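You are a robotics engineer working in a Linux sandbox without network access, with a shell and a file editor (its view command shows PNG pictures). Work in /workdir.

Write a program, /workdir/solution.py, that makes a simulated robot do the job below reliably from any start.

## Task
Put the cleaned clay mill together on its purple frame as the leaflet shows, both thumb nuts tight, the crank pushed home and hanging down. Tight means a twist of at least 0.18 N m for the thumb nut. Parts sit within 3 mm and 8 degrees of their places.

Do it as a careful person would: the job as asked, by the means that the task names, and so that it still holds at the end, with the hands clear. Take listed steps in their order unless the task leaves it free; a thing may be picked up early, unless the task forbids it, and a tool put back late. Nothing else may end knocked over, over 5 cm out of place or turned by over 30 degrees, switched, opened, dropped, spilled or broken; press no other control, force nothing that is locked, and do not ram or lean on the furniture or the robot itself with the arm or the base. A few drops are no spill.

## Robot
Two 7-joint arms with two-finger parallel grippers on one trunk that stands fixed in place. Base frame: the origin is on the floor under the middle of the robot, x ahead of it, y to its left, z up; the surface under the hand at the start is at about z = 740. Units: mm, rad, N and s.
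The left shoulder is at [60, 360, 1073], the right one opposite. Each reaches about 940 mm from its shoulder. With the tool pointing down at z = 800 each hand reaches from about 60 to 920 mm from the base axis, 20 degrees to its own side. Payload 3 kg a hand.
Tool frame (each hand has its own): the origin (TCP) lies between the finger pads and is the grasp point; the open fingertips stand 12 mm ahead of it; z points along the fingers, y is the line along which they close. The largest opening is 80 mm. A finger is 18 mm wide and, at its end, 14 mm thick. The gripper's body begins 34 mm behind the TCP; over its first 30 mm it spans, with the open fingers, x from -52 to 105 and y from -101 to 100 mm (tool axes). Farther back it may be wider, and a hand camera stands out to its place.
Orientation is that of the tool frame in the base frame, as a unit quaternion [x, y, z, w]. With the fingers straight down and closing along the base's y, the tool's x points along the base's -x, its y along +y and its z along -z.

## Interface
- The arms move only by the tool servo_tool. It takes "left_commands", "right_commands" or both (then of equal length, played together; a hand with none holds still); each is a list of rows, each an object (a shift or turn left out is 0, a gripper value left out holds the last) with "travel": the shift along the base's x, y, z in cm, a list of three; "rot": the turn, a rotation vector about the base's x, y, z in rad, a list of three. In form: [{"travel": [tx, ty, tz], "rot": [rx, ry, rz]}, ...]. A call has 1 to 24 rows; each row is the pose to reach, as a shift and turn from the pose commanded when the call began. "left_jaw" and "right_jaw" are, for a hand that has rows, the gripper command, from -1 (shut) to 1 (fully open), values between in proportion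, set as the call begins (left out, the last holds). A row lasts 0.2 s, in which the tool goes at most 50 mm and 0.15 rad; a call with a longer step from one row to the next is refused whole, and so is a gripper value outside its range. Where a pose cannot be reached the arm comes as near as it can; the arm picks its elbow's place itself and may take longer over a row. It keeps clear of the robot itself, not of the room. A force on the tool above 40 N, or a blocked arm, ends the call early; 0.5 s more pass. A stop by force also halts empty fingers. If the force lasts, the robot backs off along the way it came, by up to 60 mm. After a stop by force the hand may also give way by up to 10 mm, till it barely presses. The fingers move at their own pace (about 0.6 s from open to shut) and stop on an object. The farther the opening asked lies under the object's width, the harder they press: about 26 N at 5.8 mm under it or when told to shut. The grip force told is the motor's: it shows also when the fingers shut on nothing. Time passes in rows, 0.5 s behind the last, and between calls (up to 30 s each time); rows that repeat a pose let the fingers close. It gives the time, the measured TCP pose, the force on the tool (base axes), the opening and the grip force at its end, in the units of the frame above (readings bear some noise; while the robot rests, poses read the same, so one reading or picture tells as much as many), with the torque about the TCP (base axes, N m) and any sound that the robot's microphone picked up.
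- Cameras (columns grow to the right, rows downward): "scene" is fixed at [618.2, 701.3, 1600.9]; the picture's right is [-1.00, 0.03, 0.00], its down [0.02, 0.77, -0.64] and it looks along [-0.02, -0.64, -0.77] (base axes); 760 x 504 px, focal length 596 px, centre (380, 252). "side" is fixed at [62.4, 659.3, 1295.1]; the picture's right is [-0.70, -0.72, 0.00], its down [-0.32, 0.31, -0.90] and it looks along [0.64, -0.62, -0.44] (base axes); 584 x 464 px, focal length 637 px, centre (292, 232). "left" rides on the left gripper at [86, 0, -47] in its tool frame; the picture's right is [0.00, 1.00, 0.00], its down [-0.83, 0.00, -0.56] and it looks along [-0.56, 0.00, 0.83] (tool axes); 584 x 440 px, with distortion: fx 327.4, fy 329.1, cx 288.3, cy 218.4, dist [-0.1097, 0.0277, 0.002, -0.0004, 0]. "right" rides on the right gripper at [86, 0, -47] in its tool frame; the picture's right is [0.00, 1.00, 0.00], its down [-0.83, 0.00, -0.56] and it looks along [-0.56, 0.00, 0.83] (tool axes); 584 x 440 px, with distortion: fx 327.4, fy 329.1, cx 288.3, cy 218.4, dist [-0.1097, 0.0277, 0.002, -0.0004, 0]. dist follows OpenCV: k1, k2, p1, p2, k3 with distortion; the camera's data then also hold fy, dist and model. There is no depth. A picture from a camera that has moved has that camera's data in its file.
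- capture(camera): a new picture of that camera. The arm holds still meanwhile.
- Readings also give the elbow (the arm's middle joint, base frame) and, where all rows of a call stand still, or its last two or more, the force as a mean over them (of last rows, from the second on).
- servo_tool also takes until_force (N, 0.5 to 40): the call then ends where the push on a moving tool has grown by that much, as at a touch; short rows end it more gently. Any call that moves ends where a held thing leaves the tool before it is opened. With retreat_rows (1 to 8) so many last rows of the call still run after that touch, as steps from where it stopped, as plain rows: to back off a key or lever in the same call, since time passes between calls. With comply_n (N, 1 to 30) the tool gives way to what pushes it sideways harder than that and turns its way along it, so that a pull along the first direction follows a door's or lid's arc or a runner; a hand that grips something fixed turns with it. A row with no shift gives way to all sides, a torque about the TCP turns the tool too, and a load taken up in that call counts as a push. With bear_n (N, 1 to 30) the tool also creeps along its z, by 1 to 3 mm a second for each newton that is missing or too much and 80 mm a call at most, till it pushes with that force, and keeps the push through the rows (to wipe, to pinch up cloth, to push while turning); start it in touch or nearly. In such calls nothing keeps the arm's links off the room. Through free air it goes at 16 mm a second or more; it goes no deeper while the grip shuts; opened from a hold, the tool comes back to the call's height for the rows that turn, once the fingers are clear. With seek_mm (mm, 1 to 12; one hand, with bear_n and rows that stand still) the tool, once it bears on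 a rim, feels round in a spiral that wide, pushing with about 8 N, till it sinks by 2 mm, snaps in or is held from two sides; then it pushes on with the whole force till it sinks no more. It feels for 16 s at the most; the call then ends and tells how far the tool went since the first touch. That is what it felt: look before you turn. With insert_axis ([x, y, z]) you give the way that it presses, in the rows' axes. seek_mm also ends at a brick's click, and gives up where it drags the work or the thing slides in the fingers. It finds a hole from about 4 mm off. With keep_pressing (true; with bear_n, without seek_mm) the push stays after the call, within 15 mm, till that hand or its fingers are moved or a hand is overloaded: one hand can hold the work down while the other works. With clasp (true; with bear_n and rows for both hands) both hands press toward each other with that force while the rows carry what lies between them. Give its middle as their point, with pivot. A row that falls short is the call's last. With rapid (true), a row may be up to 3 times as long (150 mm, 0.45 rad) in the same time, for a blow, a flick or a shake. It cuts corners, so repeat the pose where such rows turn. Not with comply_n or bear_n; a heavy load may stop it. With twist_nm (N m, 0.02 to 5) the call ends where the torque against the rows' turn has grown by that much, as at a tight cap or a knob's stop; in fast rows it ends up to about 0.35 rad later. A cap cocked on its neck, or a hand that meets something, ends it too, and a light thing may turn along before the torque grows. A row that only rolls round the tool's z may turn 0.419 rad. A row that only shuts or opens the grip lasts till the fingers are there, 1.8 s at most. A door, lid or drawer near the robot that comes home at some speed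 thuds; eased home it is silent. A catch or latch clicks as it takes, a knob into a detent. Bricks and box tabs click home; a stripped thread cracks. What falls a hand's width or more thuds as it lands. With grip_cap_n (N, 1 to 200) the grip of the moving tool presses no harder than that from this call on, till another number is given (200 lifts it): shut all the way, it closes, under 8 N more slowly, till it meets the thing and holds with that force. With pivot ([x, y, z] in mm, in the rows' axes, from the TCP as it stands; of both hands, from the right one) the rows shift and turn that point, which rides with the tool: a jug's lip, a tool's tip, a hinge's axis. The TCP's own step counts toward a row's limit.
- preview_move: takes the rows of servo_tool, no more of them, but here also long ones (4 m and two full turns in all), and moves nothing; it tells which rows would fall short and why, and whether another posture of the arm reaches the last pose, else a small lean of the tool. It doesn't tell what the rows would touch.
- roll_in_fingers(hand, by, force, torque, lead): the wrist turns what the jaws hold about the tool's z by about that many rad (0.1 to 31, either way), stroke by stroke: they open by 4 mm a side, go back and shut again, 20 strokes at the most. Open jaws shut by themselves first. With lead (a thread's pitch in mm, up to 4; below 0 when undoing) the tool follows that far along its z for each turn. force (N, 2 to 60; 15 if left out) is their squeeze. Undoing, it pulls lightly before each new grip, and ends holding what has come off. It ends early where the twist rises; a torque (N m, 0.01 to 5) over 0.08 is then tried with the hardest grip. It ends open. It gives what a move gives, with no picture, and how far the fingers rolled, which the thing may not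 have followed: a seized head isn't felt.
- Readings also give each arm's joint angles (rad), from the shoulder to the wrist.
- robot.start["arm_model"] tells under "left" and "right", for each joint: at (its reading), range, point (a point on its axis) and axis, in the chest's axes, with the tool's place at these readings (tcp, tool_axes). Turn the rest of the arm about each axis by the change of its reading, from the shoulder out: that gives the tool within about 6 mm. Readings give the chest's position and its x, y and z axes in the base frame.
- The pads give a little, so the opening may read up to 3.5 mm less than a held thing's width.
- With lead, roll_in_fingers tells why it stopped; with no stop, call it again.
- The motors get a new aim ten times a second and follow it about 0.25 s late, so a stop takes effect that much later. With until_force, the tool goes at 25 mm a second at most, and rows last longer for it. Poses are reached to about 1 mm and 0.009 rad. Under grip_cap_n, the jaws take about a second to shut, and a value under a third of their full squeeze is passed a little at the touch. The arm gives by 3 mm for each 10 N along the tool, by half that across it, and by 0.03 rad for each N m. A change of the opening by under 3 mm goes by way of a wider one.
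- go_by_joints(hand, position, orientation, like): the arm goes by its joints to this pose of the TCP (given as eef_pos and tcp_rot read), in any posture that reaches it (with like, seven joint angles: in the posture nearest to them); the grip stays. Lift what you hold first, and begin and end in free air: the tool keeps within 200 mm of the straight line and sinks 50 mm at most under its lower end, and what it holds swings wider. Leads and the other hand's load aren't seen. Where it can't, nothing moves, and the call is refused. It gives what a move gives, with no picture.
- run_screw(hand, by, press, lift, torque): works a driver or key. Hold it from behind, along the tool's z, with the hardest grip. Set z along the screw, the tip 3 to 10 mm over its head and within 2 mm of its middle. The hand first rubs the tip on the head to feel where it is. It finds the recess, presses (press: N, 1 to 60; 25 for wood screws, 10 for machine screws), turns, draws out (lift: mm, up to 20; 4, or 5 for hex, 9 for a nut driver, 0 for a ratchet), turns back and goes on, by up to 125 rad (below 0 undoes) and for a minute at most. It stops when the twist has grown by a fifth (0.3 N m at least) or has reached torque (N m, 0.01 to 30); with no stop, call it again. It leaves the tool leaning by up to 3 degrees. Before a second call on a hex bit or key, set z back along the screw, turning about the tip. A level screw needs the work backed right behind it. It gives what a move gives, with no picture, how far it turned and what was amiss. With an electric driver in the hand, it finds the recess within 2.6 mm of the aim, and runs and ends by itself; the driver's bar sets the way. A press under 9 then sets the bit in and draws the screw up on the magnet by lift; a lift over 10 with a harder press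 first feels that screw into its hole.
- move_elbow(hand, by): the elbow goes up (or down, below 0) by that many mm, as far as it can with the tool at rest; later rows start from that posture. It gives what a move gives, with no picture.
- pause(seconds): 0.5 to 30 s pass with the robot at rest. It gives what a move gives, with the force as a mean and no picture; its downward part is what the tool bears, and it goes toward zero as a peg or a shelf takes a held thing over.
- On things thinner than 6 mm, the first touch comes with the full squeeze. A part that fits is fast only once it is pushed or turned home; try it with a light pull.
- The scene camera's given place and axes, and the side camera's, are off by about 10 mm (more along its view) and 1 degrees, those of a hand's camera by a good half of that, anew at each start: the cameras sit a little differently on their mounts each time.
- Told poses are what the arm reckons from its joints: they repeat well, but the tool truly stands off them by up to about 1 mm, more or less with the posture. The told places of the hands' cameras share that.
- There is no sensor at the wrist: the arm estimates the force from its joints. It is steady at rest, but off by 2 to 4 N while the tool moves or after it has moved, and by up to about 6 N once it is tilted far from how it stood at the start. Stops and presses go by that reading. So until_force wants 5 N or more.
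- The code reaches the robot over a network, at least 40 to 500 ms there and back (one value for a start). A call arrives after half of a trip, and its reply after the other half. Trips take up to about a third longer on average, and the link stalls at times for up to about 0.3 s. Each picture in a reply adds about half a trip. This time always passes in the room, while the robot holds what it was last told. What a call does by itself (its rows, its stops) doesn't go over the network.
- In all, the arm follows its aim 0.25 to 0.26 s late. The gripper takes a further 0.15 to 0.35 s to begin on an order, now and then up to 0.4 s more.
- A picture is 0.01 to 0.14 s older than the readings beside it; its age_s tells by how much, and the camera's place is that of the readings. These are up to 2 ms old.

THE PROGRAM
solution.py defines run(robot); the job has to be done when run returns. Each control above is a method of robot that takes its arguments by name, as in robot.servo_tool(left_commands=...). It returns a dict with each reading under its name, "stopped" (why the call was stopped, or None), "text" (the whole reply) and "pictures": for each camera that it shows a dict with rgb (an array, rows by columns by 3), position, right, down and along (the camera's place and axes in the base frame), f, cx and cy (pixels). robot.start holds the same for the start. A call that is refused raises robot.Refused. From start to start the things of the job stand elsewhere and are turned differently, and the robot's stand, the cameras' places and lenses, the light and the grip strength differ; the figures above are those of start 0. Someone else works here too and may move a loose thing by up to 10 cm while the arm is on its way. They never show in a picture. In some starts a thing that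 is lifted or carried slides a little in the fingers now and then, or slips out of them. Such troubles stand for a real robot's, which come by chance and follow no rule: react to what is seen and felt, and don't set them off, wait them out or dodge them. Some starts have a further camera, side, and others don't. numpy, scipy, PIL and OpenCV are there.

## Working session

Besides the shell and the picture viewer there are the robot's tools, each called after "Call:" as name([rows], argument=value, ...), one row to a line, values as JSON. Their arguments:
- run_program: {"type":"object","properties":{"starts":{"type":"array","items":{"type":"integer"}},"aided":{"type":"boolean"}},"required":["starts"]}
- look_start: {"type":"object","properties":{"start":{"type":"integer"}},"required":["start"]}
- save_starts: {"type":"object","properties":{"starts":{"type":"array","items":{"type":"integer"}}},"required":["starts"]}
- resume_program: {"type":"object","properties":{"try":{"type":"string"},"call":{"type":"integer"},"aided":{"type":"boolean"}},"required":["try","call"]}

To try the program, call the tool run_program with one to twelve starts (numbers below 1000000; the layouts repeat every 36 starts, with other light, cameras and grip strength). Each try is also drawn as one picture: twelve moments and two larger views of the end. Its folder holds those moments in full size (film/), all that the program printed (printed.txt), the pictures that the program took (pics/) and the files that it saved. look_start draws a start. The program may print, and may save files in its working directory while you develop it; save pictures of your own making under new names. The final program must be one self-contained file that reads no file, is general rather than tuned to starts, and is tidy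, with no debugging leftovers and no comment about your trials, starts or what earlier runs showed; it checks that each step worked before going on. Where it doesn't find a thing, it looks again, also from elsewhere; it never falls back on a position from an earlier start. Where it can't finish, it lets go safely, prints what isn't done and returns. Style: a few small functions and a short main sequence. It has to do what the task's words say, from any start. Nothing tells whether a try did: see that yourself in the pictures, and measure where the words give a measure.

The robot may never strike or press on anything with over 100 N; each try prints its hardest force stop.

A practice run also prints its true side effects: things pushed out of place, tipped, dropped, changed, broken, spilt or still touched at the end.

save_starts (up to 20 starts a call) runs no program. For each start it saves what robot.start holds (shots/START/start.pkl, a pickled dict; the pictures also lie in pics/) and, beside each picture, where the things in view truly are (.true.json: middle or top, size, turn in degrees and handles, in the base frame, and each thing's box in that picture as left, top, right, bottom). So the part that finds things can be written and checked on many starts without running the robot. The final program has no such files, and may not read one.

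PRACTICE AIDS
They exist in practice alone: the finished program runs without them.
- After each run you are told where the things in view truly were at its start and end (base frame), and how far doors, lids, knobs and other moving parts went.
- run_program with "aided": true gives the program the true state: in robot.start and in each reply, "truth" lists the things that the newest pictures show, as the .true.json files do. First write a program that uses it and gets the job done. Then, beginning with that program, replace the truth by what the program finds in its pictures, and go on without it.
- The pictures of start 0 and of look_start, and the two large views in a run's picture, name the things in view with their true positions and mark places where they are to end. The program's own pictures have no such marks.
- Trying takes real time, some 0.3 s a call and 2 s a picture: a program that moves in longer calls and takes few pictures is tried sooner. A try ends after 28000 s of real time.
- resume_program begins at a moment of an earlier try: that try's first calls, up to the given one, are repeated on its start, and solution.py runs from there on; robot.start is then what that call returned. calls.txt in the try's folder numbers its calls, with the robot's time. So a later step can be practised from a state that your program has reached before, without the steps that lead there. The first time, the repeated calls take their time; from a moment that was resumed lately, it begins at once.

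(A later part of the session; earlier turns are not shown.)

```bash
cd /workdir && cat src/a_*.py src/b_*.py src/c_*.py
```

```text
import heapq
import itertools
from collections import namedtuple
from contextlib import suppress
from functools import cached_property

import cv2
import numpy as np
from scipy.ndimage import binary_erosion
from scipy.spatial import cKDTree
from scipy.spatial.transform import Rotation

X, Y, Z = np.eye(3)
RANDOM = np.random.default_rng(0)


# ---------------------------------------------------------------- poses (4 x 4, mm)

def shift(x=0.0, y=0.0, z=0.0):
    pose = np.eye(4)
    pose[:3, 3] = x, y, z
    return pose


def turn(axis, degrees):
    return twist([0, 0, 0, *(np.radians(degrees) * np.asarray(axis))])


def twist(six):
    """The pose given by a shift and a rotation vector."""
    pose = shift(*six[:3])
    pose[:3, :3] = cv2.Rodrigues(np.array(six[3:], float))[0]
    return pose


def inverse(pose):
    back = np.eye(4)
    back[:3, :3] = pose[:3, :3].T
    back[:3, 3] = -pose[:3, 3] @ pose[:3, :3]
    return back


def apply(pose, points):
    return np.asarray(points, float) @ pose[:3, :3].T + pose[:3, 3]


def unit(vector):
    return vector / (np.linalg.norm(vector, axis=-1, keepdims=True) + 1e-12)


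def ramp(value, low, high):
    return np.clip((value - low) / (high - low), 0, 1)


def gap(start, end):
    """The shift and the rotation vector, in base axes, that lead from one pose to another."""
    return end[:3, 3] - start[:3, 3], Rotation.from_matrix(end[:3, :3] @ start[:3, :3].T).as_rotvec()


def between(start, end, share):
    travel, rot = gap(start, end)
    return twist([*(start[:3, 3] + share * travel), *(share * rot)]) @ shift(*-start[:3, 3]) @ start


def pivoted(pose, change, axes):
    """A pose after a change that is given in other axes."""
    return axes @ change @ inverse(axes) @ pose


# ---------------------------------------------------------------- shapes

def box(x, y, z):
    """A box from three ranges; a single number stands for plus and minus that much."""
    return np.array([sorted(r) if np.ndim(r) else (-r, r) for r in (x, y, z)], float).T


def circle(centre, axis, radius, count):
    """Points on a circle, and their tangents."""
    u = unit(np.cross(axis, X if abs(axis[0]) < 0.9 else Y))
    angles = np.linspace(0, 2 * np.pi, count, endpoint=False)[:, None]
    spokes = np.cos(angles) * u + np.sin(angles) * np.cross(axis, u)
    return centre + radius * spokes, np.cross(axis, spokes)


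def along(start, end, pitch, least=1):
    count = max(least, int(np.linalg.norm(np.subtract(end, start)) / pitch))
    return start + np.subtract(end, start) * (np.arange(count)[:, None] + 0.5) / count


def distance_to_boxes(points, boxes):
    """Signed distance from points to the nearest of some boxes."""
    points, nearest = np.moveaxis(points, -1, 0).copy(), np.inf
    for low, high in boxes:
        x, y, z = (np.maximum(a - p, p - b) for p, a, b in zip(points, low, high))
        outside = np.sqrt(sum(np.maximum(beyond, 0) ** 2 for beyond in (x, y, z)))
        nearest = np.minimum(nearest, outside + np.minimum(np.maximum(np.maximum(x, y), z), 0))
    return nearest


def lowest(boxes, pose):
    return (np.asarray(boxes) * pose[2, :3]).min(1).sum(1).min() + pose[2, 3]


def distance_to_line(points, start, end):
    way = end - start
    return np.linalg.norm(points - start - np.outer(np.clip((points - start) @ way / (way @ way), 0, 1), way), axis=1)


class Shape:
    """A rigid thing made of boxes and rods (start, end, radius), with rings (centre, normal, radius) on its faces.

    sharp picks the box edges that show in pictures; with a colour, only the outline of that colour counts.
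    """

    def __init__(self, boxes=(), rods=(), rings=(), pitch=3.0, least=1, sharp=None, colour=None):
        self.boxes = np.reshape(boxes, (-1, 2, 3))
        self.rods = [(np.array(a, float), np.array(b, float), r) for a, b, r in rods]
        self.rings = [(np.array(c, float), np.array(n, float), r) for c, n, r in rings]
        self.pitch, self.colour = pitch, colour
        points, tangents = self._box_edges(least)
        keep = sharp(points, tangents) if sharp else slice(None)
        self.edges = points[keep], tangents[keep]
        self.solids = [np.array(list(itertools.product(*b.T))) for b in self.boxes]
        self.solids += [np.vstack([circle(c, unit(b - a), r, 16)[0] for c in (a, b)]) for a, b, r in self.rods]
        self.bounds = np.array([(solid.min(0), solid.max(0)) for solid in self.solids])
        self.hulls = [np.vstack([solid] + [along(p, q, 12) for p, q in self._struts(solid)]) for solid in self.solids]

    @staticmethod
    def _struts(solid):
        if len(solid) > 8:
            return zip(*np.split(solid, 2))
        return [(p, q) for p, q in itertools.combinations(solid, 2) if (p != q).sum() == 1]

    def _box_edges(self, least):
        points, tangents = [np.zeros((0, 3))], [np.zeros((0, 3))]
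        for corners, axis, i, j in itertools.product(self.boxes, range(3), (0, 1), (0, 1)):
            t, u, v = np.roll(np.eye(3), -axis, axis=0)
            foot = corners[i] * u + corners[j] * v
            line = along(foot + corners[0] * t, foot + corners[1] * t, self.pitch, least)
            around = line[:, None, None] + 0.1 * np.array([u + v, u - v, v - u, -u - v])[:, None]
            filled = ((around > self.boxes[:, 0]) & (around < self.boxes[:, 1])).all(3).any(2).sum(1)
            points.append(line[filled == 1])
            tangents.append(np.tile(t, (len(points[-1]), 1)))
        return np.vstack(points), np.vstack(tangents)

    @cached_property
    def skin(self):
        """Points all over the surface."""
        points = []
        for low, high in self.boxes:
            pitch = max(6, (high - low).max() / 25)
            grid = np.array(list(itertools.product(*(np.linspace(a, b, int((b - a) / pitch) + 2)
                                                     for a, b in zip(low, high)))))
            points.append(grid[((grid == low) | (grid == high)).any(1)])
        for start, end, radius in self.rods:
            points += [circle(centre, unit(end - start), radius, int(4 + 2 * radius))[0]
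                       for centre in (start, *along(start, end, 8), end)]
        return np.vstack(points)

    def apart(self, one, other):
        """How far the shape's corners are from each other, at the most, in two poses."""
        corners = np.vstack(self.solids)
        return np.linalg.norm(apply(one, corners) - apply(other, corners), axis=1).max()

    def hides(self, points, eye, grow=-0.3):
        """Which of the points this shape, grown by so much, covers from the eye."""
        rays = eye - points + 1e-9
        low = (self.boxes[:, 0] - grow - points[:, None]) / rays[:, None]
        high = (self.boxes[:, 1] + grow - points[:, None]) / rays[:, None]
        enter, leave = np.minimum(low, high).max(2), np.maximum(low, high).min(2)
        hidden = (np.maximum(enter, 0) < np.minimum(leave, 1)).any(1)
        for start, end, radius in self.rods:
            axis, length = unit(end - start), np.linalg.norm(end - start)
            height, climb = (points - start) @ axis, rays @ axis
            off, drift = points - start - np.outer(height, axis), rays - np.outer(climb, axis)
            a, b = (drift ** 2).sum(1), (off * drift).sum(1)
            root = np.sqrt(np.maximum(b * b - a * ((off ** 2).sum(1) - (radius + grow) ** 2), 0))
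            caps = np.array([-grow - height, length + grow - height]) / climb
            enter = np.maximum((-b - root) / a, caps.min(0))
            leave = np.minimum((-b + root) / a, caps.max(0))
            hidden |= np.maximum(enter, 0) < np.minimum(leave, 1)
        return hidden

    def outline(self, eye):
        """Points and tangents of the edges that show from the eye."""
        pieces = [self.edges]
        for start, end, radius in self.rods:
            axis = unit(end - start)
            pieces += [circle(cap, axis, radius, max(12, int(6.3 * radius / self.pitch))) for cap in (start, end)]
            out = eye - start - axis * ((eye - start) @ axis)
            near = radius / np.linalg.norm(out)
            for side in (-1, 1) if near < 1 else ():
                rim = radius * (near * unit(out) + side * np.sqrt(1 - near ** 2) * np.cross(axis, unit(out)))
                line = along(start + rim, end + rim, self.pitch)
                pieces.append((line, np.tile(axis, (len(line), 1))))
        pieces += [circle(c, n, r, 12) for c, n, r in self.rings if unit(eye - c) @ n > 0.3]
        points, tangents = (np.vstack(p) for p in zip(*pieces))
        seen = ~self.hides(points, eye)
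        return points[seen], tangents[seen]


# ---------------------------------------------------------------- the mill
# Its axes: x across the rollers, y along them and away from the crank, z up from the table.

TABLE = 740.0
CHEEK_TOP = 105.6
AXLE = 90.4
STUD_Y, STUD_TOP = 87.7, 124.5


def cheek_boxes(side):
    """One cheek with its two roller pockets and two scraper slots, all a little wider at the top."""
    pieces = [((0, 6.7), 76.75, CHEEK_TOP - 3), ((20.3, 39.6), 76.75, CHEEK_TOP - 3), ((44.1, 51.85), 76.75, CHEEK_TOP - 3),
              ((6.7, 20.3), 76.75, 84), ((39.6, 44.1), 76.75, 60), ((5.6, 21.4), 90.6, CHEEK_TOP),
              ((38.5, 45.2), 84.65, CHEEK_TOP)]
    half = [box(x, (y, 98.8), (6, top)) for x, y, top in pieces]
    half += [box(x, (76.75, 98.8), (CHEEK_TOP - 3, CHEEK_TOP)) for x in ((0, 5.6), (21.4, 38.5), (45.2, 51.85))]
    return [np.sort(one * (mirror, side, 1), axis=0) for one in half for mirror in (-1, 1)]


def unchamfered(points, _):
    return (points[:, 2] > 7) & ~((abs(points[:, 2] - CHEEK_TOP + 3) < 2.9) & (abs(points[:, 0]) < 50))


BASE = box(54, 104, (0, 6))
FRAME = Shape(cheek_boxes(-1) + cheek_boxes(1) + [BASE], sharp=unchamfered)
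CHEEKS = Shape([box(51.85, (76.75 * s, 98.8 * s), (6, CHEEK_TOP)) for s in (-1, 1)])
PLATE = Shape([BASE, box(11, 125, (0, 7))])
FRAME_BULK = Shape([*CHEEKS.boxes, *PLATE.boxes],
                   [((0, STUD_Y * s, CHEEK_TOP), (0, STUD_Y * s, STUD_TOP), 3) for s in (-1, 1)])
LEAFLET = Shape([box((0, 300), 210, (-2, 0))], pitch=8)
LEAFLET_LEAN = shift(z=3.5) @ turn(Y, -60)
LEAFLET_BULK = Shape([box((0, 300), 210, (-40, 0)), box((60, 150), 210, (-160, 0))], pitch=40)

REST = Shape([box(106, 70, (0, 6)), box(106, (45, 66), (0, 18)), box(106, (-66, -45), (0, 18))], pitch=40)

TRAY = Shape([box(28.3, 71.9, (6.5, 8.6)), box(27.2, 70.8, (-8.6, 6.5))], colour="yellow",
             sharp=lambda points, _: (abs(points[:, 0]) < 24) | (abs(points[:, 1]) < 67))
TRAY.skin = TRAY.skin[distance_to_boxes(TRAY.skin, [box(26, 69, (-7, 9))]) > 0]
ROLLER = Shape(rods=[((0, -75, 0), (0, 75, 0), 12.35), ((0, -90, 0), (0, 90, 0), 6.3)], pitch=2)
SCRAPER = Shape([box(1.9, 83.8, 22.5)], pitch=6, least=8)
COVER = Shape([box(51.8, 10.85, 4.85)], pitch=2,
              rings=[((x, 0, 5 * s), s * Z, r) for s in (-1, 1) for x, r in ((-30, 2.8), (0, 3.7), (30, 2.8))])
NUT = Shape(rods=[((0, 0, -3), (0, 0, 7.8), 13.4), ((0, 0, -7.8), (0, 0, -2), 8)],
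            rings=[((0, 0, 8 * s), s * Z, 3.2) for s in (-1, 1)], pitch=2)
CRANK = Shape([box(5.8, (-12.8, -6.2), (-64.5, 0))], pitch=2,
              rods=[((0, 0, 0), (0, 23, 0), 2.6), ((0, -15.7, 0), (0, 0, 0), 8.9), ((0, -52, -60), (0, -17, -60), 8.5)])
LOOKALIKES = {colour: {FRAME: of_frame, **{shape: [shape] for shape in (LEAFLET_BULK, *whole)}}
              for colour, of_frame, whole in (("yellow", [], []), ("purple", [CHEEKS], [COVER]), ("black", [], [NUT, CRANK]),
                                              ("grey", [PLATE], [ROLLER, SCRAPER, NUT, CRANK]))}


# ---------------------------------------------------------------- pictures

CAMERA_IN_TOOL = shift(85.8, 0, -47.4) @ turn(Y, -34.19) @ turn(Z, 90)
LUMA_CHROMA = np.float32([[0.299, 0.587, 0.114], [-0.25, -0.5, 0.75], [0.75, -0.63, -0.12]])
WOOD = np.array([0.14, -0.27, 4.8])
CELL = 2.0
TABLE_GRID = np.dstack(np.meshgrid(np.arange(300, 1100, CELL), np.arange(-660, 560, CELL), indexing="ij"))
WITHIN_REACH = (np.linalg.norm(abs(TABLE_GRID) - (60, 360), axis=2) < 930) & (TABLE_GRID[..., 1] < 500)


def fingers(opening):
    spans = ((0, 14.5, (-4.5, 12)), (3, 22, (-14, -4.5)), (8, 27, (-34, -14)))
    return [box(9, (s * (opening / 2 + a), s * (opening / 2 + b)), z) for s in (-1, 1) for a, b, z in spans]


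class View:
    """One picture of a hand camera, placed by the arm's calibration as it stands."""

    def __init__(self, arm, picture):
        self.arm, self.rgb, self.fingers = arm, np.asarray(picture["rgb"]), Shape(fingers(arm.opening), pitch=30)
        self.told = shift(*picture["position"])
        axes = np.transpose([picture["right"], picture["down"], picture["along"]])
        self.told[:3, :3] = Rotation.from_matrix(axes).as_matrix()
        self.focal = np.array([picture["f"], picture.get("fy", picture["f"])])
        self.centre = np.array([picture["cx"], picture["cy"]])
        self.lens = [float(k) for k in picture.get("dist", np.zeros(5))]
        self.offset = (arm.tool - self.told @ inverse(CAMERA_IN_TOOL))[:3, 3]
        self.correction = np.eye(4)

    @property
    def tool(self):
        return self.correction @ shift(*self.arm.bias[:3]) @ self.told @ shift(*self.arm.bias[3:]) @ inverse(CAMERA_IN_TOOL)

    @property
    def pose(self):
        return self.tool @ CAMERA_IN_TOOL @ self.arm.mount

    def pixels(self, points):
        """Pixels of points that are given in the camera's axes."""
        x, y, depth = np.moveaxis(points, -1, 0)
        depth = np.maximum(depth, np.hypot(x, y) / 2 + 1e-3)
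        x, y = x / depth, y / depth
        k1, k2, p1, p2, k3 = self.lens
        r = x * x + y * y
        gain = 1 + r * (k1 + r * (k2 + r * k3))
        bent = [x * gain + 2 * p1 * x * y + p2 * (r + 2 * x * x), y * gain + 2 * p2 * x * y + p1 * (r + 2 * y * y)]
        return np.stack(bent, -1) * self.focal + self.centre

    def project(self, points):
        return self.pixels(np.float32(apply(inverse(self.pose), points)))

    @cached_property
    def tone(self):
        return cv2.GaussianBlur(self.rgb.astype(np.float32), (0, 0), 0.6) @ LUMA_CHROMA.T

    @cached_property
    def colours(self):
        """How much (0 to 255) each pixel looks like each material, with the table's wood as the white balance."""
        logs = np.log(cv2.GaussianBlur(self.rgb.astype(np.float32), (0, 0), 0.9) + 8)
        tints = np.dstack([logs[..., 0] - logs[..., 1], logs[..., 2] - logs[..., 1], logs.mean(2)])
        some, wood = tints[::4, ::4].reshape(-1, 3), WOOD
        for spread in (0.14, 0.08):
            like = some[(abs(some[:, :2] - wood[:2]) < spread).all(1)]
            wood = np.median(like, axis=0) if len(like) > 0.1 * len(some) else wood
        red, blue, light = np.moveaxis(tints - np.float32(wood), 2, 0)
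        purple = ramp(blue + 1.7 * red, 0.12, 0.28) * ramp(blue, 0.18, 0.3)
        green = ramp(-red, 0.22, 0.28)
        grey = ramp(blue - red, 0.1, 0.24) * (1 - purple) * (1 - green)
        ridge = ramp(cv2.morphologyEx(light, cv2.MORPH_TOPHAT, np.ones((15, 15))), 0.08, 0.25)
        shares = {"purple": purple, "yellow": ramp(-blue, 0.2, 0.4), "grey": grey, "bright line": ridge * grey ** 0.5,
                  "black": grey * ramp(-light, 0.3, 0.55), "not wood": ramp(abs(blue - red), 0.14, 0.26)}
        return {colour: np.uint8(share * 255) for colour, share in shares.items()}

    def shows(self, colour):
        return self.colours[colour] / np.float32(255)

    def silhouette(self, shape, in_camera, grow=0):
        mask = np.zeros(self.rgb.shape[:2], np.uint8)
        for hull in shape.hulls:
            points = apply(in_camera, hull)
            pixels = self.pixels(points[points[:, 2] > 5])
            if len(pixels) > 2:
                cv2.fillConvexPoly(mask, cv2.convexHull(np.int32(pixels * 8)), 1, shift=3)
        return cv2.dilate(mask, np.ones((2 * grow + 1,) * 2, np.uint8))

    def open_sight(self, screens=(), colour=None):
        """1 where neither the fingers show nor any of the screens (shape, pose), or any that might pass for the colour."""
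        own = self.silhouette(self.fingers, inverse(CAMERA_IN_TOOL @ self.arm.mount),
                              3 if self.arm.frame is not None else 25)
        for shape, pose in screens:
            for piece in [shape] if colour is None else LOOKALIKES[colour].get(shape, ()):
                own |= self.silhouette(piece, inverse(self.pose) @ pose, 2)
        return np.pad(1 - np.float32(own[3:-3, 3:-3]), 3)

    def sees(self, points, screens):
        return (sample(self.open_sight(), self.project(points)) > 0.99) & ~covered(points, self.pose[:3, 3], screens)

    def edges_in_sight(self, shape, pose, screens):
        return self.sees(apply(pose, shape.outline((inverse(pose) @ self.pose)[:3, 3])[0]), screens).sum()

    def find_edges(self, pixels, normals, reach, colour=None):
        """Offset along each normal to the likeliest edge (or to where the colour ends), and a trust in it."""
        steps = np.arange(-max(reach, 5) - 1.5, max(reach, 5) + 1.6, 0.5)
        across = pixels[:, None] + steps[:, None] * normals[:, None]
        image = self.shows(colour) if colour else self.tone
        profile = np.mean([sample(image, across + s * normals[:, None, ::-1] * (1, -1), cv2.INTER_CUBIC,
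                                  cv2.BORDER_REPLICATE) for s in (-1.5, 0, 1.5)], axis=0)
        slope = profile[:, :-2] - profile[:, 2:]
        slope = 30 * np.maximum(slope, 0) if colour else np.linalg.norm(slope, axis=2)
        before, here, after, steps = slope[:, :-2], slope[:, 1:-1], slope[:, 2:], steps[2:-2]
        peaks = here * ((here > before) & (here >= after))
        best = np.arange(len(pixels)), (peaks * np.exp(-0.7 * (steps / reach) ** 2) * (abs(steps) <= reach)).argmax(1)
        nudge = 0.25 * (after - before)[best] / np.maximum((2 * here - before - after)[best], 1e-3)
        return steps[best[1]] + np.clip(nudge, -0.25, 0.25), ramp(peaks[best] - np.quantile(here, 0.3, axis=1), 1.5, 7.5)


def sample(image, pixels, blend=cv2.INTER_LINEAR, border=cv2.BORDER_CONSTANT):
    if pixels.ndim == 2:
        return sample(image, pixels[None], blend, border)[0] if len(pixels) else np.zeros(0)
    return cv2.remap(image, np.float32(pixels), None, blend, borderMode=border)


# ---------------------------------------------------------------- fitting shapes to pictures

def covered(points, eye, screens, grow=-0.3):
    """Which of the points one of the screens (shape, pose) hides from the eye."""
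    hidden = np.zeros(len(points), bool)
    for shape, pose in screens:
        hidden |= shape.hides(apply(inverse(pose), points), apply(inverse(pose), eye), grow)
    return hidden


def match_edges(view, shape, in_camera, reach, colour, screens):
    """Pairs the shape's edge points with lines in the picture: points, normals, their offsets, trust."""
    points, tangents = shape.outline(inverse(in_camera)[:3, 3])
    pixels = view.pixels(apply(in_camera, points))
    normals = unit(view.pixels(apply(in_camera, points + 0.1 * tangents)) - pixels)[:, ::-1] * (1, -1)
    keep = view.sees(apply(view.pose @ in_camera, points), screens)
    if colour:
        body = np.float32(view.silhouette(shape, in_camera))
        outward = np.round(sample(body, pixels - 2.5 * normals) - sample(body, pixels + 2.5 * normals))
        normals, keep = normals * outward[:, None], keep & (outward != 0)
    points, pixels, normals = points[keep], pixels[keep], normals[keep]
    offsets, trust = view.find_edges(pixels, normals, reach, colour) if keep.any() else np.zeros((2, 0))
    return points, normals, (pixels * normals).sum(1) + offsets, trust


def fit(views, in_camera, spread, stages, screens=()):
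    """Finds the numbers x for which in_camera(x, view) lays a shape on the pictures' edges.

    spread is how far from zero each may be expected; a stage is (shape, reach in pixels, colour or None).
    Returns x and the share of the edges that the pictures bear out.
    """
    spread = np.asarray(spread, float)
    x = np.zeros(len(spread))

    def misfit(x):
        return np.concatenate([(view.pixels(apply(in_camera(x * spread, view), points)) * normals).sum(1) - offsets
                               for view, (points, normals, offsets, _) in zip(views, matches)])

    for shape, reach, colour in stages:
        matches = [match_edges(view, shape, in_camera(x * spread, view), reach, colour or shape.colour, screens)
                   for view in views]
        trust = np.concatenate([match[3] for match in matches])
        if len(trust) < 12:
            return x * spread, 0.0
        start, errors = x, misfit(x)
        slopes = np.transpose([(misfit(x + 1e-3 * step) - errors) / 1e-3 for step in np.eye(len(x))])
        for width in np.geomspace(reach / 1.5, reach / 5, 6):
            weighted = slopes.T * trust / (width ** 2 + (errors + slopes @ (x - start)) ** 2) / 4
            x = start - np.linalg.solve(weighted @ slopes + np.eye(len(x)), weighted @ errors + start)
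    return x * spread, np.mean(ramp(-abs(misfit(x)), -1.6, -0.8) * trust ** 0.5)


def refine(views, shape, pose, spread, stages, screens=(), about=None):
    """Fits a shape's pose. spread is three lengths and three angles in degrees, in the axes of about."""
    about = shift(*pose[:3, 3]) if about is None else about
    eyes, rest = {view: inverse(view.pose) @ about for view in views}, inverse(about) @ pose
    x, support = fit(views, lambda x, view: eyes[view] @ twist(x) @ rest, [*spread[:3], *np.radians(spread[3:])],
                     [(shape, *stage) for stage in stages], screens)
    return about @ twist(x) @ rest, support


def filled(views, shape, pose, colour, screens, unseen=0.0):
    """How much of the shape has the colour, as far as the views can tell; unseen is the answer where they cannot."""
    points, shown = apply(pose, shape.skin), []
    for view in views:
        pixels = view.project(points[view.sees(points, screens)])
        telling = sample(view.open_sight(screens, colour), pixels) > 0.99
        shown.extend(sample(cv2.dilate(view.shows(colour), np.ones((5, 5))), pixels[telling]))
    return np.mean(shown + [unseen] * (12 - len(shown)))


def shows_through(view, shape, pose, frame, screens):
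    """How much still shows of the frame's edges that a shape at that pose would hide."""
    points, _, _, trust = match_edges(view, FRAME, inverse(view.pose) @ frame, 2, None, screens)
    behind = covered(apply(frame, points), view.pose[:3, 3], [(shape, pose)], -1.8)
    return trust[behind].sum() / (behind.sum() + 5)


def table_layer(height):
    return np.dstack([TABLE_GRID, np.full(TABLE_GRID.shape[:2], TABLE + height)])


def table_maps(view, colour, heights, screens):
    """Seen from above: where the colour shows at all these heights, and how well each place is seen."""
    layers = [table_layer(height) for height in heights]
    pixels = [view.project(layer) for layer in layers]
    sight = view.open_sight(screens)
    rays = view.pose[:3, 3] - layers[0]
    detail = rays[..., 2] / np.linalg.norm(rays, axis=2) ** 3 * 500 ** 2
    return (np.min([sample(view.shows(colour), p) for p in pixels], axis=0),
            np.min([sample(sight, p) for p in pixels], axis=0) * np.float32(ramp(detail, 0.1, 2)))


def footprint(shape, pose, half):
    """The shape seen from above, on a square of table cells round the origin."""
    mask = np.zeros((2 * half + 1,) * 2, np.uint8)
    for solid in shape.solids:
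        corners = apply(pose, solid)[:, 1::-1] / CELL + half
        cv2.fillConvexPoly(mask, cv2.convexHull(np.int32(corners * 8)), 1, shift=3)
    return mask


def search(views, shape, lie, colour, heights, yaws, screens=(), count=1):
    """The likeliest poses, with their scores, of a shape that lies on the table in the given way."""
    maps = [table_maps(view, colour, heights, screens) for view in views]
    shown = sum(m * seen for m, seen in maps) / (sum(seen for _, seen in maps) + 0.02)
    half = int((np.linalg.norm(apply(lie, np.vstack(shape.solids))[:, :2], axis=1).max() + 18) / CELL)
    best, turned = np.full(shown.shape, -1.0), np.zeros(shown.shape)
    for yaw in yaws:
        body = footprint(shape, turn(Z, yaw) @ lie, half)
        ring = abs(cv2.distanceTransform(1 - body, cv2.DIST_L2, 3) * CELL - 12) <= 4
        score = cv2.filter2D(shown, -1, body / body.sum() - ring / ring.sum(), borderType=cv2.BORDER_CONSTANT)
        turned[score > best] = yaw
        best = np.maximum(best, score) * WITHIN_REACH
    found = []
    for _ in range(count):
        cell = np.unravel_index(best.argmax(), best.shape)
        found.append((shift(*TABLE_GRID[cell], TABLE) @ turn(Z, turned[cell]) @ lie, best[cell]))
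        near = apply(inverse(found[-1][0]), table_layer(lie[2, 3]))
        best[distance_to_boxes(near, shape.bounds) < 16] = -1
    return found


def rummage(views, shape, colour, near, screens):
    """The likeliest poses of a shape that lies anyhow, anywhere round a point: those that the colour fills in all views."""
    random, images = np.random.default_rng(0), []
    for view in views:
        patches = cv2.morphologyEx(view.shows(colour), cv2.MORPH_TOPHAT, np.ones((91, 91))) * view.open_sight(screens, colour)
        images.append(cv2.GaussianBlur(np.maximum(patches - 0.4, -0.4 * view.open_sight(screens)), (0, 0), 1.5))

    def evidence(points):
        shown = np.array([sample(image, view.project(points)) for view, image in zip(views, images)])
        agreed = np.maximum(shown, 0).mean(0) ** 2 / 0.6 + np.minimum(shown, 0).mean(0)
        return np.where(points[..., 2] > TABLE - 1, agreed, -0.4)

    def score(sixes):
        turned = Rotation.from_rotvec(sixes[:, 3:]).as_matrix() @ skin.T
        return evidence(turned.swapaxes(1, 2) + sixes[:, None, :3]).mean(1)

    skin = random.permutation(shape.skin)[:80]
    spots = random.uniform((-260, -260, 0), (260, 260, 150), (800, 500, 3)) + (*near[:2], TABLE)
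    spots = spots.reshape(-1, 3)[np.argsort(-evidence(spots), axis=None)[np.int32(random.random(12000) ** 2 * 500)]]
    turns = Rotation.random(len(spots), random_state=0)
    sixes = np.c_[spots - turns.apply(random.choice(skin, len(spots)) * 0.7), turns.as_rotvec()]
    for count, step in ((800, 8), (400, 4), (150, 2), (60, 0.7)):
        sixes = sixes[np.argsort(-score(sixes))[:count]]
        scores = score(sixes)
        for _ in range(40):
            tried = sixes + random.normal(0, step, sixes.shape) * (1, 1, 1, 0.03, 0.03, 0.03) * random.random(sixes.shape)
            better = np.maximum(score(tried), scores)
            sixes, scores = np.where((better > scores)[:, None], tried, sixes), better
    return [twist(six) for six in sixes[np.argsort(-scores)[:48:4]]]


def across_mill(shape):
    """Rough poses of a shape that has fallen across the cheeks, if it is long enough for that."""
    guesses = RANDOM.uniform((-40, 100, -15, 20), (40, 115, 15, 160), (30 * (shape.bounds.max() > 80), 4))
    return [shift(x, 0, z) @ turn(Z, yaw) @ turn(Y, roll) for x, z, yaw, roll in guesses]


def clutter(views, screens):
    """Points on whatever else stands on the table: where no view sees through to the wood."""
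    floor, layers = table_layer(0), np.array([table_layer(height)[::4, ::4].copy() for height in range(0, 170, 12)])
    seen, open_floor, open_air = 0, False, False
    for view in views:
        sight, pixels = view.open_sight(screens), view.project(floor)
        wood = (1 - cv2.dilate(view.shows("not wood"), np.ones((3, 3)))) * sight
        seen += sample(sight, pixels)
        open_floor |= sample(wood, pixels) > 0.5
        open_air |= np.array([sample(wood, view.project(layer)) for layer in layers]) > 0.5
    solid = ~open_floor & (seen > 0.99)
    for shape, pose in screens:
        solid[solid] = distance_to_boxes(apply(inverse(pose), floor[solid]), shape.bounds) > 12
    solid = cv2.morphologyEx(np.uint8(solid), cv2.MORPH_OPEN, np.ones((7, 7)))[::4, ::4] > 0
    standing = np.logical_and.accumulate(solid & ~open_air)
    return layers[standing & ~binary_erosion(standing, border_value=1)] + 8 * Z
```

```bash
cd /workdir && cat src/d_*.py src/e_*.py
```

```text
# ---------------------------------------------------------------- the arms

DOWN = turn(Y, 180)
ROW_TIME = 0.2
PAD = 3.6
HAND = [([box(17, 94, (-102, -34)), box(17, 101, (-96, -42)), box(22, 60, (-102, -55)), box(22, 92, (-104, -72)),
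          box(25, 80, (-104, -80)), box(31, 31, (-108, -85)), box(5, (-103, -45), (-125, -85)),
          box((-52, -20), 17, (-81, -44))], np.eye(4)),
        ([box(12, (-5, 18), (-28, -3)), box(6, (18, 75), (-22, -2))], CAMERA_IN_TOOL),
        ([box((0, 90), 29, (-130, -100))], turn(Z, 45)),
        *(([box(41, 17, (-150, -104)), box(17, 41, (-150, -104))], turn(Z, angle)) for angle in (0, 45))]


class Trouble(Exception):
    """A step did not work."""


def hand_pose(point, yaw=0.0, pitch=0.0, roll=0.0):
    """Fingers down, the camera looking towards yaw; pitch swings the fingers that way, roll to its left."""
    return shift(*point) @ turn(Z, yaw) @ turn(X, roll) @ turn(Y, -pitch) @ DOWN


def looking(point, distance, yaw, dip):
    """The tool pose whose camera looks at the point from that far, dip degrees below level."""
    eye = hand_pose((0, 0, 0), yaw, 55.8 - dip) @ CAMERA_IN_TOOL
    eye[:3, 3] = point - distance * eye[:3, 2]
    return eye @ inverse(CAMERA_IN_TOOL)


class Arm:
    """One arm with its hand and camera. readings is shared by both arms.

    aim is the pose last commanded, frame the mill's pose as this arm has it, held the pose of the part in the tool's axes.
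    misses counts how often that part has failed to go in since it was taken.
    So that a mishap does not simply repeat itself, it shuns the balked poses, and chance sways its choices by unrest.
    """

    def __init__(self, robot, name, readings):
        self.robot, self.name, self.readings = robot, name, readings
        self.inward = 1 if name == "right" else -1
        self.model = {key: np.array(value) for key, value in readings["arm_model"][name].items()}
        self.chest = shift(*readings["chest position"])
        self.chest[:3, :3] = np.transpose(readings["chest axes"])
        self.mount, self.bias = np.eye(4), np.zeros(6)
        self.aim = self.tool
        self.frame, self.balked, self.unrest, self.misses = None, [], 0, 0
        self.part = self.grip = self.held = None

    @property
    def tool(self):
        pose = shift(*self.readings[self.name + "_eef_pos"])
        pose[:3, :3] = Rotation.from_quat(self.readings[self.name + "_tcp_rot"]).as_matrix()
        return pose

    @property
    def opening(self):
        return self.readings[self.name + "_opening"]

    @property
    def torque(self):
        """About the vertical."""
        return self.readings[self.name + "_wrist_torque"][2]

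    @property
    def empty(self):
        return self.opening < 1.2

    @property
    def loads(self):
        return [(self.part.kind.shape, self.held)] if self.part else []

    def skin(self, tool, opening=None):
        """Points on the hand and wrist at a tool pose."""
        wrist = Shape(fingers(opening or self.opening), [(-150 * Z, -250 * Z, 52)])
        return apply(tool, np.vstack([wrist.skin] + [apply(pose, Shape(boxes, pitch=99).skin) for boxes, pose in HAND]))

    def look(self):
        return View(self, self.robot.capture(camera=self.name)["pictures"][self.name])

    def call(self, control, **options):
        try:
            self.readings.update(control(**options))
        except self.robot.Refused as refusal:
            raise Trouble(f"the {self.name} arm refused to move: {refusal}") from None
        self.aim = self.tool
        return self.readings

    def servo(self, poses, opening=None, **options):
        """Plays one call's worth of poses; returns why it ended early, or None."""
        options[self.name + "_commands"] = [{"travel": (travel / 10).tolist(), "rot": rot.tolist()}
                                            for travel, rot in (gap(self.aim, pose) for pose in poses)]
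        if opening is not None:
            options[self.name + "_jaw"] = float(np.clip(opening / 40 - 1, -1, 1))
        reply = self.call(self.robot.servo_tool, **options)
        short = "out of reach" in reply["text"] or self.distance(poses[-1]) > 9
        stopped = reply["stopped"] or ("out of reach" if short else None)
        self.aim = self.tool if stopped else poses[-1]
        return stopped

    def roll(self, **options):
        """Turns what the fingers hold, stroke by stroke; returns why that ended, or None."""
        return self.call(self.robot.roll_in_fingers, hand=self.name, **options)["stopped"]

    def raise_elbow(self):
        """Brings the elbow back up where it has sagged to a side."""
        if abs(self.readings[self.name + "_joint angles"][2]) > 0.4:
            with suppress(Trouble):
                self.call(self.robot.move_elbow, hand=self.name, by=100)

    def unwind(self, goal):
        """Goes to a pose by the joints, into the arm's usual posture."""
        self.call(self.robot.go_by_joints, hand=self.name, position=goal[:3, 3].tolist(),
                  orientation=Rotation.from_matrix(goal[:3, :3]).as_quat().tolist(), like=self.postures([goal])[0][0].tolist())

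    def set_jaws(self, opening, **options):
        self.servo([self.aim] * 5, opening, **options)

    def distance(self, pose):
        return np.linalg.norm(pose[:3, 3] - self.tool[:3, 3])

    def heading(self, pose):
        """Splits an orientation into a yaw, within what the wrist can turn, and a lean."""
        sideways = np.cross(-Z, pose[:3, 2])
        lean = unit(sideways) * np.arctan2(np.linalg.norm(sideways), -pose[2, 2])
        ahead = twist([0, 0, 0, *-lean])[:3, :3] @ -pose[:3, 0]
        middle = 70 * self.inward
        return (np.degrees(np.arctan2(ahead[1], ahead[0])) - middle + 180) % 360 - 180 + middle, lean

    def line(self, start, end, speed=200.0):
        """Poses, a row apart, along the straight way between two poses."""
        (yaw0, lean0), (yaw1, lean1) = self.heading(start), self.heading(end)
        travel = end[:3, 3] - start[:3, 3]
        swing = np.radians(abs(yaw1 - yaw0)) + np.linalg.norm(lean1 - lean0)
        count = int(max(np.linalg.norm(travel) / (speed * ROW_TIME), swing / 0.13)) + 1
        return [twist([*(start[:3, 3] + t * travel), *(lean0 + t * (lean1 - lean0))])
                @ turn(Z, yaw0 + t * (yaw1 - yaw0)) @ DOWN for t in np.arange(1, count + 1) / count]

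    def follow(self, path, **options):
        """Moves through the poses; returns why it was stopped, or None."""
        for first in range(0, len(path), 23):
            poses = path[first:first + 23]
            stopped = self.servo(poses + poses[-1:], **options)
            if stopped:
                return stopped
        return None

    def move(self, *goals, speed=200.0, opening=None):
        """Moves straight from goal to goal through free air, where the readings also correct the aim."""
        path = [pose for start, end in zip((self.aim, *goals), goals) for pose in (*self.line(start, end, speed), end)]
        stopped = self.follow(path[:-1], opening=opening)
        self.aim = between(self.aim, self.tool, 0.25 if self.distance(self.aim) < 2.5 else 1)
        return stopped

    def feel(self, goal, force=8.0, speed=25.0):
        """Moves gently till the goal, or till a touch that a second try bears out; returns how much of the way is left."""
        if self.follow(self.line(self.aim, goal, speed), until_force=force) and self.distance(goal) > 2:
            self.follow(self.line(self.aim, goal, 12), until_force=force + 2)
        return self.distance(goal)

    def joints_at(self, angles):
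        """For many postures at once: the tool poses, and a point on and the direction of each joint's axis."""
        chain = np.tile(self.chest, (len(angles), 1, 1))
        points, axes = [], []
        for point, axis, change in zip(self.model["point"], unit(self.model["axis"]), (angles - self.model["at"]).T):
            points.append(chain[:, :3, :3] @ point + chain[:, :3, 3])
            axes.append(chain[:, :3, :3] @ axis)
            link = np.tile(np.eye(4), (len(angles), 1, 1))
            link[:, :3, :3] = Rotation.from_rotvec(np.outer(change, axis)).as_matrix()
            link[:, :3, 3] = point - link[:, :3, :3] @ point
            chain = chain @ link
        tool = shift(*self.model["tcp"])
        tool[:3, :3] = self.model["tool_axes"].T
        return chain @ tool, np.stack(points, 1), np.stack(axes, 1)

    def postures(self, goals):
        """Joint angles for many tool poses, and how far (rad) each stays from a limit; below zero if out of reach."""
        goals = np.asarray(goals)
        low, high = self.model["range"].T.copy()
        low[3:6], high[4] = (0.55, -1.7, -0.45), 1.7
        home = self.model["at"]
        angles = np.tile(home, (len(goals), 1))
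        angles[:, 6] += np.radians([self.heading(goal)[0] for goal in goals]) * np.sign(self.model["axis"][6, 2])
        for _ in range(18):
            tools, points, axes = self.joints_at(angles)
            errors = np.c_[(goals[:, :3, 3] - tools[:, :3, 3]) / 400,
                           Rotation.from_matrix(goals[:, :3, :3] @ tools[:, :3, :3].swapaxes(1, 2)).as_rotvec()]
            slopes = np.dstack([np.cross(axes, tools[:, None, :3, 3] - points) / 400, axes])
            steps = slopes @ np.linalg.solve(slopes.swapaxes(1, 2) @ slopes + 3e-4 * np.eye(6), errors[..., None])
            steps = steps[..., 0] / np.maximum(abs(steps).max(1) / 0.35, 1)
            angles = np.clip(angles + steps, low, high)
        spare = np.minimum(angles - low, high - angles).min(1)
        return angles, np.where(abs(errors).max(1) < 0.003, spare, -1)

    def room(self, poses, openings, cloud, loads=()):
        """For each tool pose: the distance of the arm and its loads from a cloud of points, and from its joints' limits.

        Both are below zero where the pose is out of reach, the first also where the hand would be in the table.
        """
        angles, spare = self.postures(poses)
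        _, joints, axes = self.joints_at(angles)
        room, openings = np.full(len(poses), -30.0), np.broadcast_to(openings, len(poses))
        for i in np.flatnonzero(spare >= 0):
            pieces = [(fingers(openings[i]), np.eye(4), 0), *((boxes, pose, 1.5) for boxes, pose in HAND)]
            if min(lowest(boxes, poses[i] @ pose) - 2 * margin for boxes, pose, margin in pieces[:4]) < TABLE:
                continue
            points = apply(inverse(poses[i]), cloud)
            near = points[(abs(points + 55 * Z) < (140, 130, 110)).all(1)]
            elbow, wrist, across = joints[i, 3], joints[i, 5], axes[i, 5]
            forearm = [wrist + 28 * across, wrist - 75 * across, (wrist + elbow) / 2 - 20 * across, elbow]
            links = [(*apply(poses[i], [-160 * Z, -235 * Z]), 52), *zip(forearm, forearm[1:], (63, 63, 80))]
            tall = cloud[cloud[:, 2] > min(min(a[2], b[2]) - radius for a, b, radius in links) - 25]
            room[i] = min([distance_to_boxes(apply(inverse(pose), near), boxes).min(initial=25) - margin
                           for boxes, pose, margin in pieces]
                          + [distance_to_boxes(apply(inverse(pose), points), shape.bounds).min() for shape, pose in loads]
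                          + [distance_to_line(tall, a, b).min(initial=200) - radius for a, b, radius in links])
        return room, spare


# ---------------------------------------------------------------- what is where

# A lie is a way of resting; it is searched for by a colour cue at some heights, and has to score the least.
Lie = namedtuple("Lie", "pose cue heights yaws least")
Kind = namedtuple("Kind", "name shape colour count symmetries lies")
FLIPS = [np.eye(4), turn(X, 180), turn(Y, 180), turn(Z, 180)]
HALF_TURN, FULL_TURN = range(-90, 90, 3), range(0, 360, 6)
KINDS = (
    Kind("tray", TRAY, "yellow", 1, FLIPS, [Lie(shift(z=9), "yellow", (9,), HALF_TURN, 0.5)]),
    Kind("cover", COVER, "purple", 2, FLIPS,
         [Lie(shift(z=5), "purple", (6,), HALF_TURN, 0.5), Lie(shift(z=11) @ turn(X, 90), "purple", (16,), HALF_TURN, 0.5)]),
    Kind("roller", ROLLER, "grey", 2, [turn(Y, angle) @ end for angle in range(0, 360, 2) for end in FLIPS[::3]],
         [Lie(shift(z=height), "grey", (height + 4,), HALF_TURN, 0.55) for height in (22.3, 12.4)]),
    Kind("crank", CRANK, "grey", 1, FLIPS[:1],
         [Lie(shift(z=8.8) @ turn(Y, angle), "grey", (10,), FULL_TURN, 0.55) for angle in (90, -90)]),
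    Kind("scraper", SCRAPER, "grey", 2, FLIPS,
         [*(Lie(shift(z=height), "bright line", (height + 22.5,), range(-90, 90, 2), 0.45) for height in (30.5, 22.5)),
          *(Lie(shift(z=height) @ turn(Y, -90), "grey", (height + 2,), HALF_TURN, 0.55) for height in (2, 22))]),
    Kind("nut", NUT, "black", 2, [turn(Z, angle) for angle in range(0, 360, 2)],
         [*(Lie(shift(z=8) @ flip, "black", (10,), [0], 0.5) for flip in FLIPS[:2]),
          Lie(shift(z=13.3) @ turn(Y, -90), "black", (14,), range(0, 360, 20), 0.5)]))
# A seat's pose is in the frame's axes; the hand brings the part to within release mm of it.
Seat = namedtuple("Seat", "name pose release")
SEATS = [Seat("tray", shift(z=15), 0),
         Seat("roller", shift(13.5, 0, AXLE), 0.5), Seat("roller", shift(-13.5, 0, AXLE), 7),
         *(Seat("scraper", shift(x, 0, 82.6), 13) for x in (41.85, -41.85)),
         *(Seat("cover", shift(0, y, 110.6), 0) for y in (STUD_Y, -STUD_Y)),
         *(Seat("nut", shift(0, y, 123.6), 5.5) for y in (STUD_Y, -STUD_Y)),
         Seat("crank", shift(-13.5, -98.8, AXLE), 0)]
PARKED = {side: hand_pose((400, -470 * side, 1050), 40 * side) for side in (-1, 1)}
CLEARANCE = 15.0
FINE = [(reach, None) for reach in (8, 5, 3, 2)]
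COARSE = [(14, None), *FINE]
WIDE = [(22, None), *COARSE]
SNUG = (1, 1, 1, 0.7, 0.7, 0.7)


class Part:
    """pose is None while the part is in a hand or lost; seen is where it last was."""

    def __init__(self, kind, pose=None):
        self.kind, self.pose, self.seated = kind, pose, False
        self.seen = np.array([650, 0, TABLE])

    def lose(self, near, why="is lost"):
        self.pose, self.seen = None, near[:3, 3]
        return Trouble(f"the {self.kind.name} {why}")


class Workplace:
    """The two arms and all that is known of the things round them.

    background holds the first views and the things known in them: whatever else they show is not a part.
    """

    def __init__(self, robot):
        readings = dict(robot.start)
        self.arms = [Arm(robot, name, readings) for name in ("left", "right")]
        self.first_views = [View(arm, readings["pictures"][arm.name]) for arm in self.arms]
        self.parts = [Part(kind) for kind in KINDS for _ in range(kind.count)]
        self.frame = shift(z=TABLE)
        self.fixed, self.background = [], ([], [])
        self.clutter = np.zeros((0, 3))

    def other(self, arm):
        return self.arms[arm is self.arms[0]]

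    @property
    def holder(self):
        return next((arm for arm in self.arms if arm.part), None)

    def loose(self, *names):
        return [part for part in self.parts if part.kind.name in names and not part.seated]

    def open_seats(self, name):
        return [seat for seat in SEATS if seat.name == name][-len(self.loose(name)):]

    def things(self, but=None):
        """(shape, pose) of everything known other than the frame, what is in a hand, and one part."""
        return self.fixed + [(part.kind.shape, part.pose) for part in self.parts
                             if part is not but and part.pose is not None]

    def screens(self, but=None):
        return [(FRAME, self.frame)] + [(shape, pose) for shape, pose in self.things(but) if shape is not REST]

    def cloud(self, but=None):
        return np.vstack([self.clutter] + [apply(pose, shape.skin)
                                           for shape, pose in [(FRAME_BULK, self.frame), *self.things(but)]])

    def waypoints(self, arm, goal):
        """Poses that a way may lead through, each with the end (0 or 1) that it lies straight above or in front of."""
        ends, front = (arm.aim, goal), -150 * self.frame[:3, 0]
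        steps = [rise * Z for rise in (0, 20, 45, 80, 130, 190)] + [front] * bool(arm.part)
        points = [(shift(*step) @ end, index) for step in steps for index, end in enumerate(ends)]
        abreast = apply(inverse(self.frame), goal[:3, 3])[1]
        for x, y, level in itertools.product((-150, 0, 135), (-195, abreast, 195), ends) if arm.part else ():
            points.append((shift(*apply(self.frame, (x, y, level[2, 3] - TABLE)) - goal[:3, 3]) @ goal, None))
        return zip(*points)

    def route(self, arm, goal, opening, cloud):
        """The corners of the cheapest way that clears everything. A load is best kept low and over the open table."""
        poses, owners = self.waypoints(arm, goal)
        rooms, spots = arm.room(poses, opening, cloud, arm.loads)[0], np.array(poses)[:, :3, 3]
        ahead, things = np.linalg.norm(spots - spots[1], axis=1), cKDTree(cloud[:, :2])

        def effort(a, b):
            leg = along(spots[a], spots[b], 20)
            exposure = np.mean(((leg[:, 2] - TABLE) / 45) ** 2 + 12 * (things.query(leg[:, :2])[0] < 45))
            return (np.linalg.norm(spots[b] - spots[a]) + 10) * (1 + exposure * bool(arm.part)) + ahead[b] - ahead[a]

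        def squeeze(a, b):
            needed = min(CLEARANCE, rooms[owners[a]] - 1.5) if owners[a] == owners[b] is not None else CLEARANCE
            leg = [poses[a], *arm.line(poses[a], poses[b], 90)]
            return 1e4 * np.maximum(needed - arm.room(leg, opening, cloud, arm.loads)[0], 0).sum()

        heap, done = [(0, True, (0,))], {*np.flatnonzero(rooms[2:] < 0) + 2}
        while 1 not in done:
            cost, checked, way = heapq.heappop(heap)
            if way[-1] not in done and not checked:
                heapq.heappush(heap, (cost + squeeze(*way[-2:]), True, way))
            elif way[-1] not in done:
                done.add(way[-1])
                for onward in {*range(len(poses))} - done:
                    heapq.heappush(heap, (cost + effort(way[-1], onward), False, (*way, onward)))
        return [poses[index] for index in way[1:]], rooms[1] < CLEARANCE

    def travel(self, arm, goal, opening=None):
        """Takes a hand to a pose, the last stretch slowly if it is tight. The other arm, if empty, makes way first."""
        other, cloud = self.other(arm), self.cloud()
        if other.part:
            cloud = np.vstack([cloud, other.skin(other.tool), apply(other.tool @ other.held, other.part.kind.shape.skin)])
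        elif goal is not PARKED[arm.inward]:
            self.park(other)
        if not arm.part:
            arm.raise_elbow()
        corners, tight = self.route(arm, goal, max(arm.opening, opening or 0), cloud)
        stopped = arm.move(*corners[:len(corners) - tight], speed=130 if arm.part else 200, opening=opening)
        stopped = stopped or tight and arm.move(goal, speed=70, opening=opening)
        if stopped:
            raise Trouble(f"the {arm.name} arm was stopped on its way: {stopped}")

    def park(self, arm):
        if arm.distance(PARKED[arm.inward]) > 20:
            self.travel(arm, PARKED[arm.inward])

    def supported(self, shape, pose):
        """Whether a thing could lie like that: on the table or on a known thing, and neither in one nor in the clutter."""
        skin = apply(pose, shape.skin)
        gaps = [distance_to_boxes(apply(inverse(where), skin), other.bounds).min() for other, where in self.screens()]
        low = skin[:, 2].min() - TABLE
        return (min(low, *gaps[:2]) > -6 and min(low - 20, *gaps) < 6
                and np.mean(cKDTree(self.clutter).query(skin)[0] < 12) < 0.4)

    def find(self, part, views, anyhow=False):
        """Looks for a part in some views: in its lies and, if need be, on the mill and anyhow round where it last was."""
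        kind, screens, guesses = part.kind, self.screens(part), []
        for lie in kind.lies if anyhow else kind.lies[:1]:
            guesses += [(0.08 if lie is kind.lies[0] else 0.05, pose, (5, 5, 0.05, 0.01, 0.01, 4), FINE[1:])
                        for pose, score in search(views, kind.shape, *lie[:4], screens, 3) if score > lie.least]
        if anyhow:
            guesses += [(0, pose, (5, 5, 5, 8, 8, 8), FINE)
                        for pose in rummage(views, kind.shape, kind.colour, part.seen, screens)]
            guesses += [(0, self.frame @ pose, (8, 8, 8, 5, 20, 8), WIDE) for pose in across_mill(kind.shape)]
            guesses += [(0, self.frame @ seat.pose, SNUG, FINE[1:]) for seat in self.open_seats(kind.name)]
        best, (first_views, known) = 0.3, self.background
        for bonus, *guess in guesses:
            pose, support = refine(views, kind.shape, *guess, screens)
            rating = (support + bonus) * filled(views, kind.shape, pose, kind.colour, screens)
            if (rating > best and self.supported(kind.shape, pose)
                    and filled(first_views, kind.shape, pose, kind.colour, known) < 0.5):
                part.pose = max((pose @ same for same in kind.symmetries), key=lambda one: one[2, :3] ** 3 @ (1.1, 1, 1.2))
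                best = rating
        return best

    def confirm(self, part, view, spread=(3, 3, 0.05, 0.01, 0.01, 2)):
        """Corrects a loose part's pose by a close view, if that shows it, and makes sure that it is still there."""
        shape, colour, screens = part.kind.shape, part.kind.colour, self.screens(part)
        if view.sees(apply(part.pose, shape.skin), screens).mean() > 0.15:
            part.pose, support = refine([view], shape, part.pose, spread, COARSE, screens)
            if support < 0.25 or support + filled([view], shape, part.pose, colour, screens, 1) < 0.8:
                raise part.lose(part.pose, "is no longer where it was")

    def look_at_mill(self, arm):
        """A view, corrected so that the frame is exactly where it shows."""
        view = arm.look()
        screens = self.things() + [(shape, one.tool @ pose) for one in self.arms for shape, pose in one.loads]
        fits = [refine([view], FRAME, arm.frame, (0.7, 0.7, 0.3, 0.03, 0.03, 0.3), stages, screens,
                       about=arm.frame @ shift(z=CHEEK_TOP)) for stages in (FINE[1:], WIDE)]
        view.correction = self.frame @ inverse(max(fits, key=lambda one: one[1])[0])
        return view


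def told_bias(views):
    """How far a camera's told place is from agreeing with the tool's: a little in base axes, the rest in its own."""
    slopes = np.vstack([np.c_[np.eye(3), view.told[:3, :3]] for view in views] + [np.diag([0.4, 0.4, 0.7, 0.2, 0.2, 0.04])])
    return np.linalg.lstsq(slopes, np.concatenate([view.offset for view in views] + [np.zeros(6)]), rcond=None)[0]


def calibrate(arm, views, frame):
    """Finds how the hand camera sits on its mount and where this arm has the frame."""
    told = {view: view.tool @ CAMERA_IN_TOOL for view in views}
    stages = [(CHEEKS, reach, "purple") for reach in (30, 15, 6)]
    stages += [(FRAME, reach, None) for reach in (5, 4, 3, 2, 2, 1.5)]
    x, support = fit(views, lambda x, view: inverse(told[view] @ twist(x[:6])) @ frame @ twist(x[6:]),
                     [6, 6, 10, 0.015, 0.015, 0.015, 20, 20, 0.2, 0.0005, 0.0005, 0.1], stages)
    if support < 0.45:
        raise Trouble("the frame does not show clearly")
    arm.mount, arm.frame = twist(x[:6]), frame @ twist(x[6:])


def look_from(arm, poses):
    views = []
    for pose in poses:
        if arm.move(pose):
            raise Trouble(f"the {arm.name} arm was stopped while looking round")
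        views.append(arm.look())
    return views


def overview(arm):
    """Two poses, high above everything, from which an arm sees its half of the table."""
    return [looking((x, -y * arm.inward, TABLE + 350), 0, 0, dip) for x, y, dip in ((400, 220, 80), (560, 240, 68))]


def survey(place):
    """Finds the frame, calibrates the hand cameras on it, and finds the leaflet, the parts and the clutter."""
    views = list(place.first_views)
    for arm in place.arms:
        views += look_from(arm, [*overview(arm), PARKED[arm.inward]])
    (frame, _), = search(views, CHEEKS, np.eye(4), "purple", (15, 55, 95), range(-90, 90, 5))
    wide = list(views)
    for arm in place.arms:
        close = look_from(arm, [looking(apply(frame, 85 * Z), distance, yaw * arm.inward, dip)
                                for yaw, dip, distance in ((10, 55, 225), (90, 50, 245), (160, 80, 230))])
        arm.bias = told_bias([view for view in wide + close if view.arm is arm])
        calibrate(arm, close, frame)
        views += close + look_from(arm, [looking((760, -330 * arm.inward, TABLE + 330), 0, 90 * arm.inward, 88),
                                         PARKED[arm.inward]])
    place.frame = place.arms[1].frame
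    (leaflet, _), = search(wide, LEAFLET, LEAFLET_LEAN, "not wood", (0,), range(-20, 21, 4), place.screens())
    leaflet, _ = refine(wide, LEAFLET, leaflet, (30, 30, 1, 0.01, 0.1, 6), [(20, "not wood"), *FINE], place.screens())
    place.fixed = [(LEAFLET_BULK, leaflet)]
    for part in place.parts:
        place.find(part, views)
    if all(part.pose is not None for part in place.parts):
        place.background = wide, place.screens()
    drying = [part.pose for part in place.loose("roller", "scraper") if part.pose is not None]
    if drying:
        along_rest = drying[-1][:3, 1]
        yaw = np.degrees(np.arctan2(-along_rest[0], along_rest[1]))
        place.fixed.append((REST, shift(*np.mean(drying, axis=0)[:2, 3], TABLE) @ turn(Z, yaw)))
    place.clutter = clutter(views, [(FRAME_BULK, place.frame), *place.things()])


def look_round(place, point):
    """Views of a place on the table from several sides, taken high above it by the nearer arm."""
    arm, views = place.arms[int(point[1] < 0)], []
    for yaw in (-45, 15, 80, 145):
        stands = [looking((*point[:2], TABLE + 30), 300 / np.sin(np.radians(dip)), yaw * arm.inward, dip)
                  for dip in (58, 48, 70, 82)]
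        room, spare = arm.room(stands, 80, place.cloud())
        for i in np.flatnonzero((room > 20) & (spare > 0.15))[:1]:
            place.travel(arm, stands[i], 80)
            views.append(arm.look())
    return views


def locate(place, part):
    """Looks for a lost part: round where it was last seen, then all over the table."""
    views = look_round(place, part.seen)
    if len(views) > 1:
        place.find(part, views, anyhow=True)
    if part.pose is not None:
        return
    for arm, index in itertools.product(place.arms, (0, 1)):
        place.travel(arm, overview(arm)[index], 80)
        views.append(arm.look())
    place.find(part, views, anyhow=True)
    if part.pose is None:
        raise part.lose(place.frame, "is nowhere to be seen")
```

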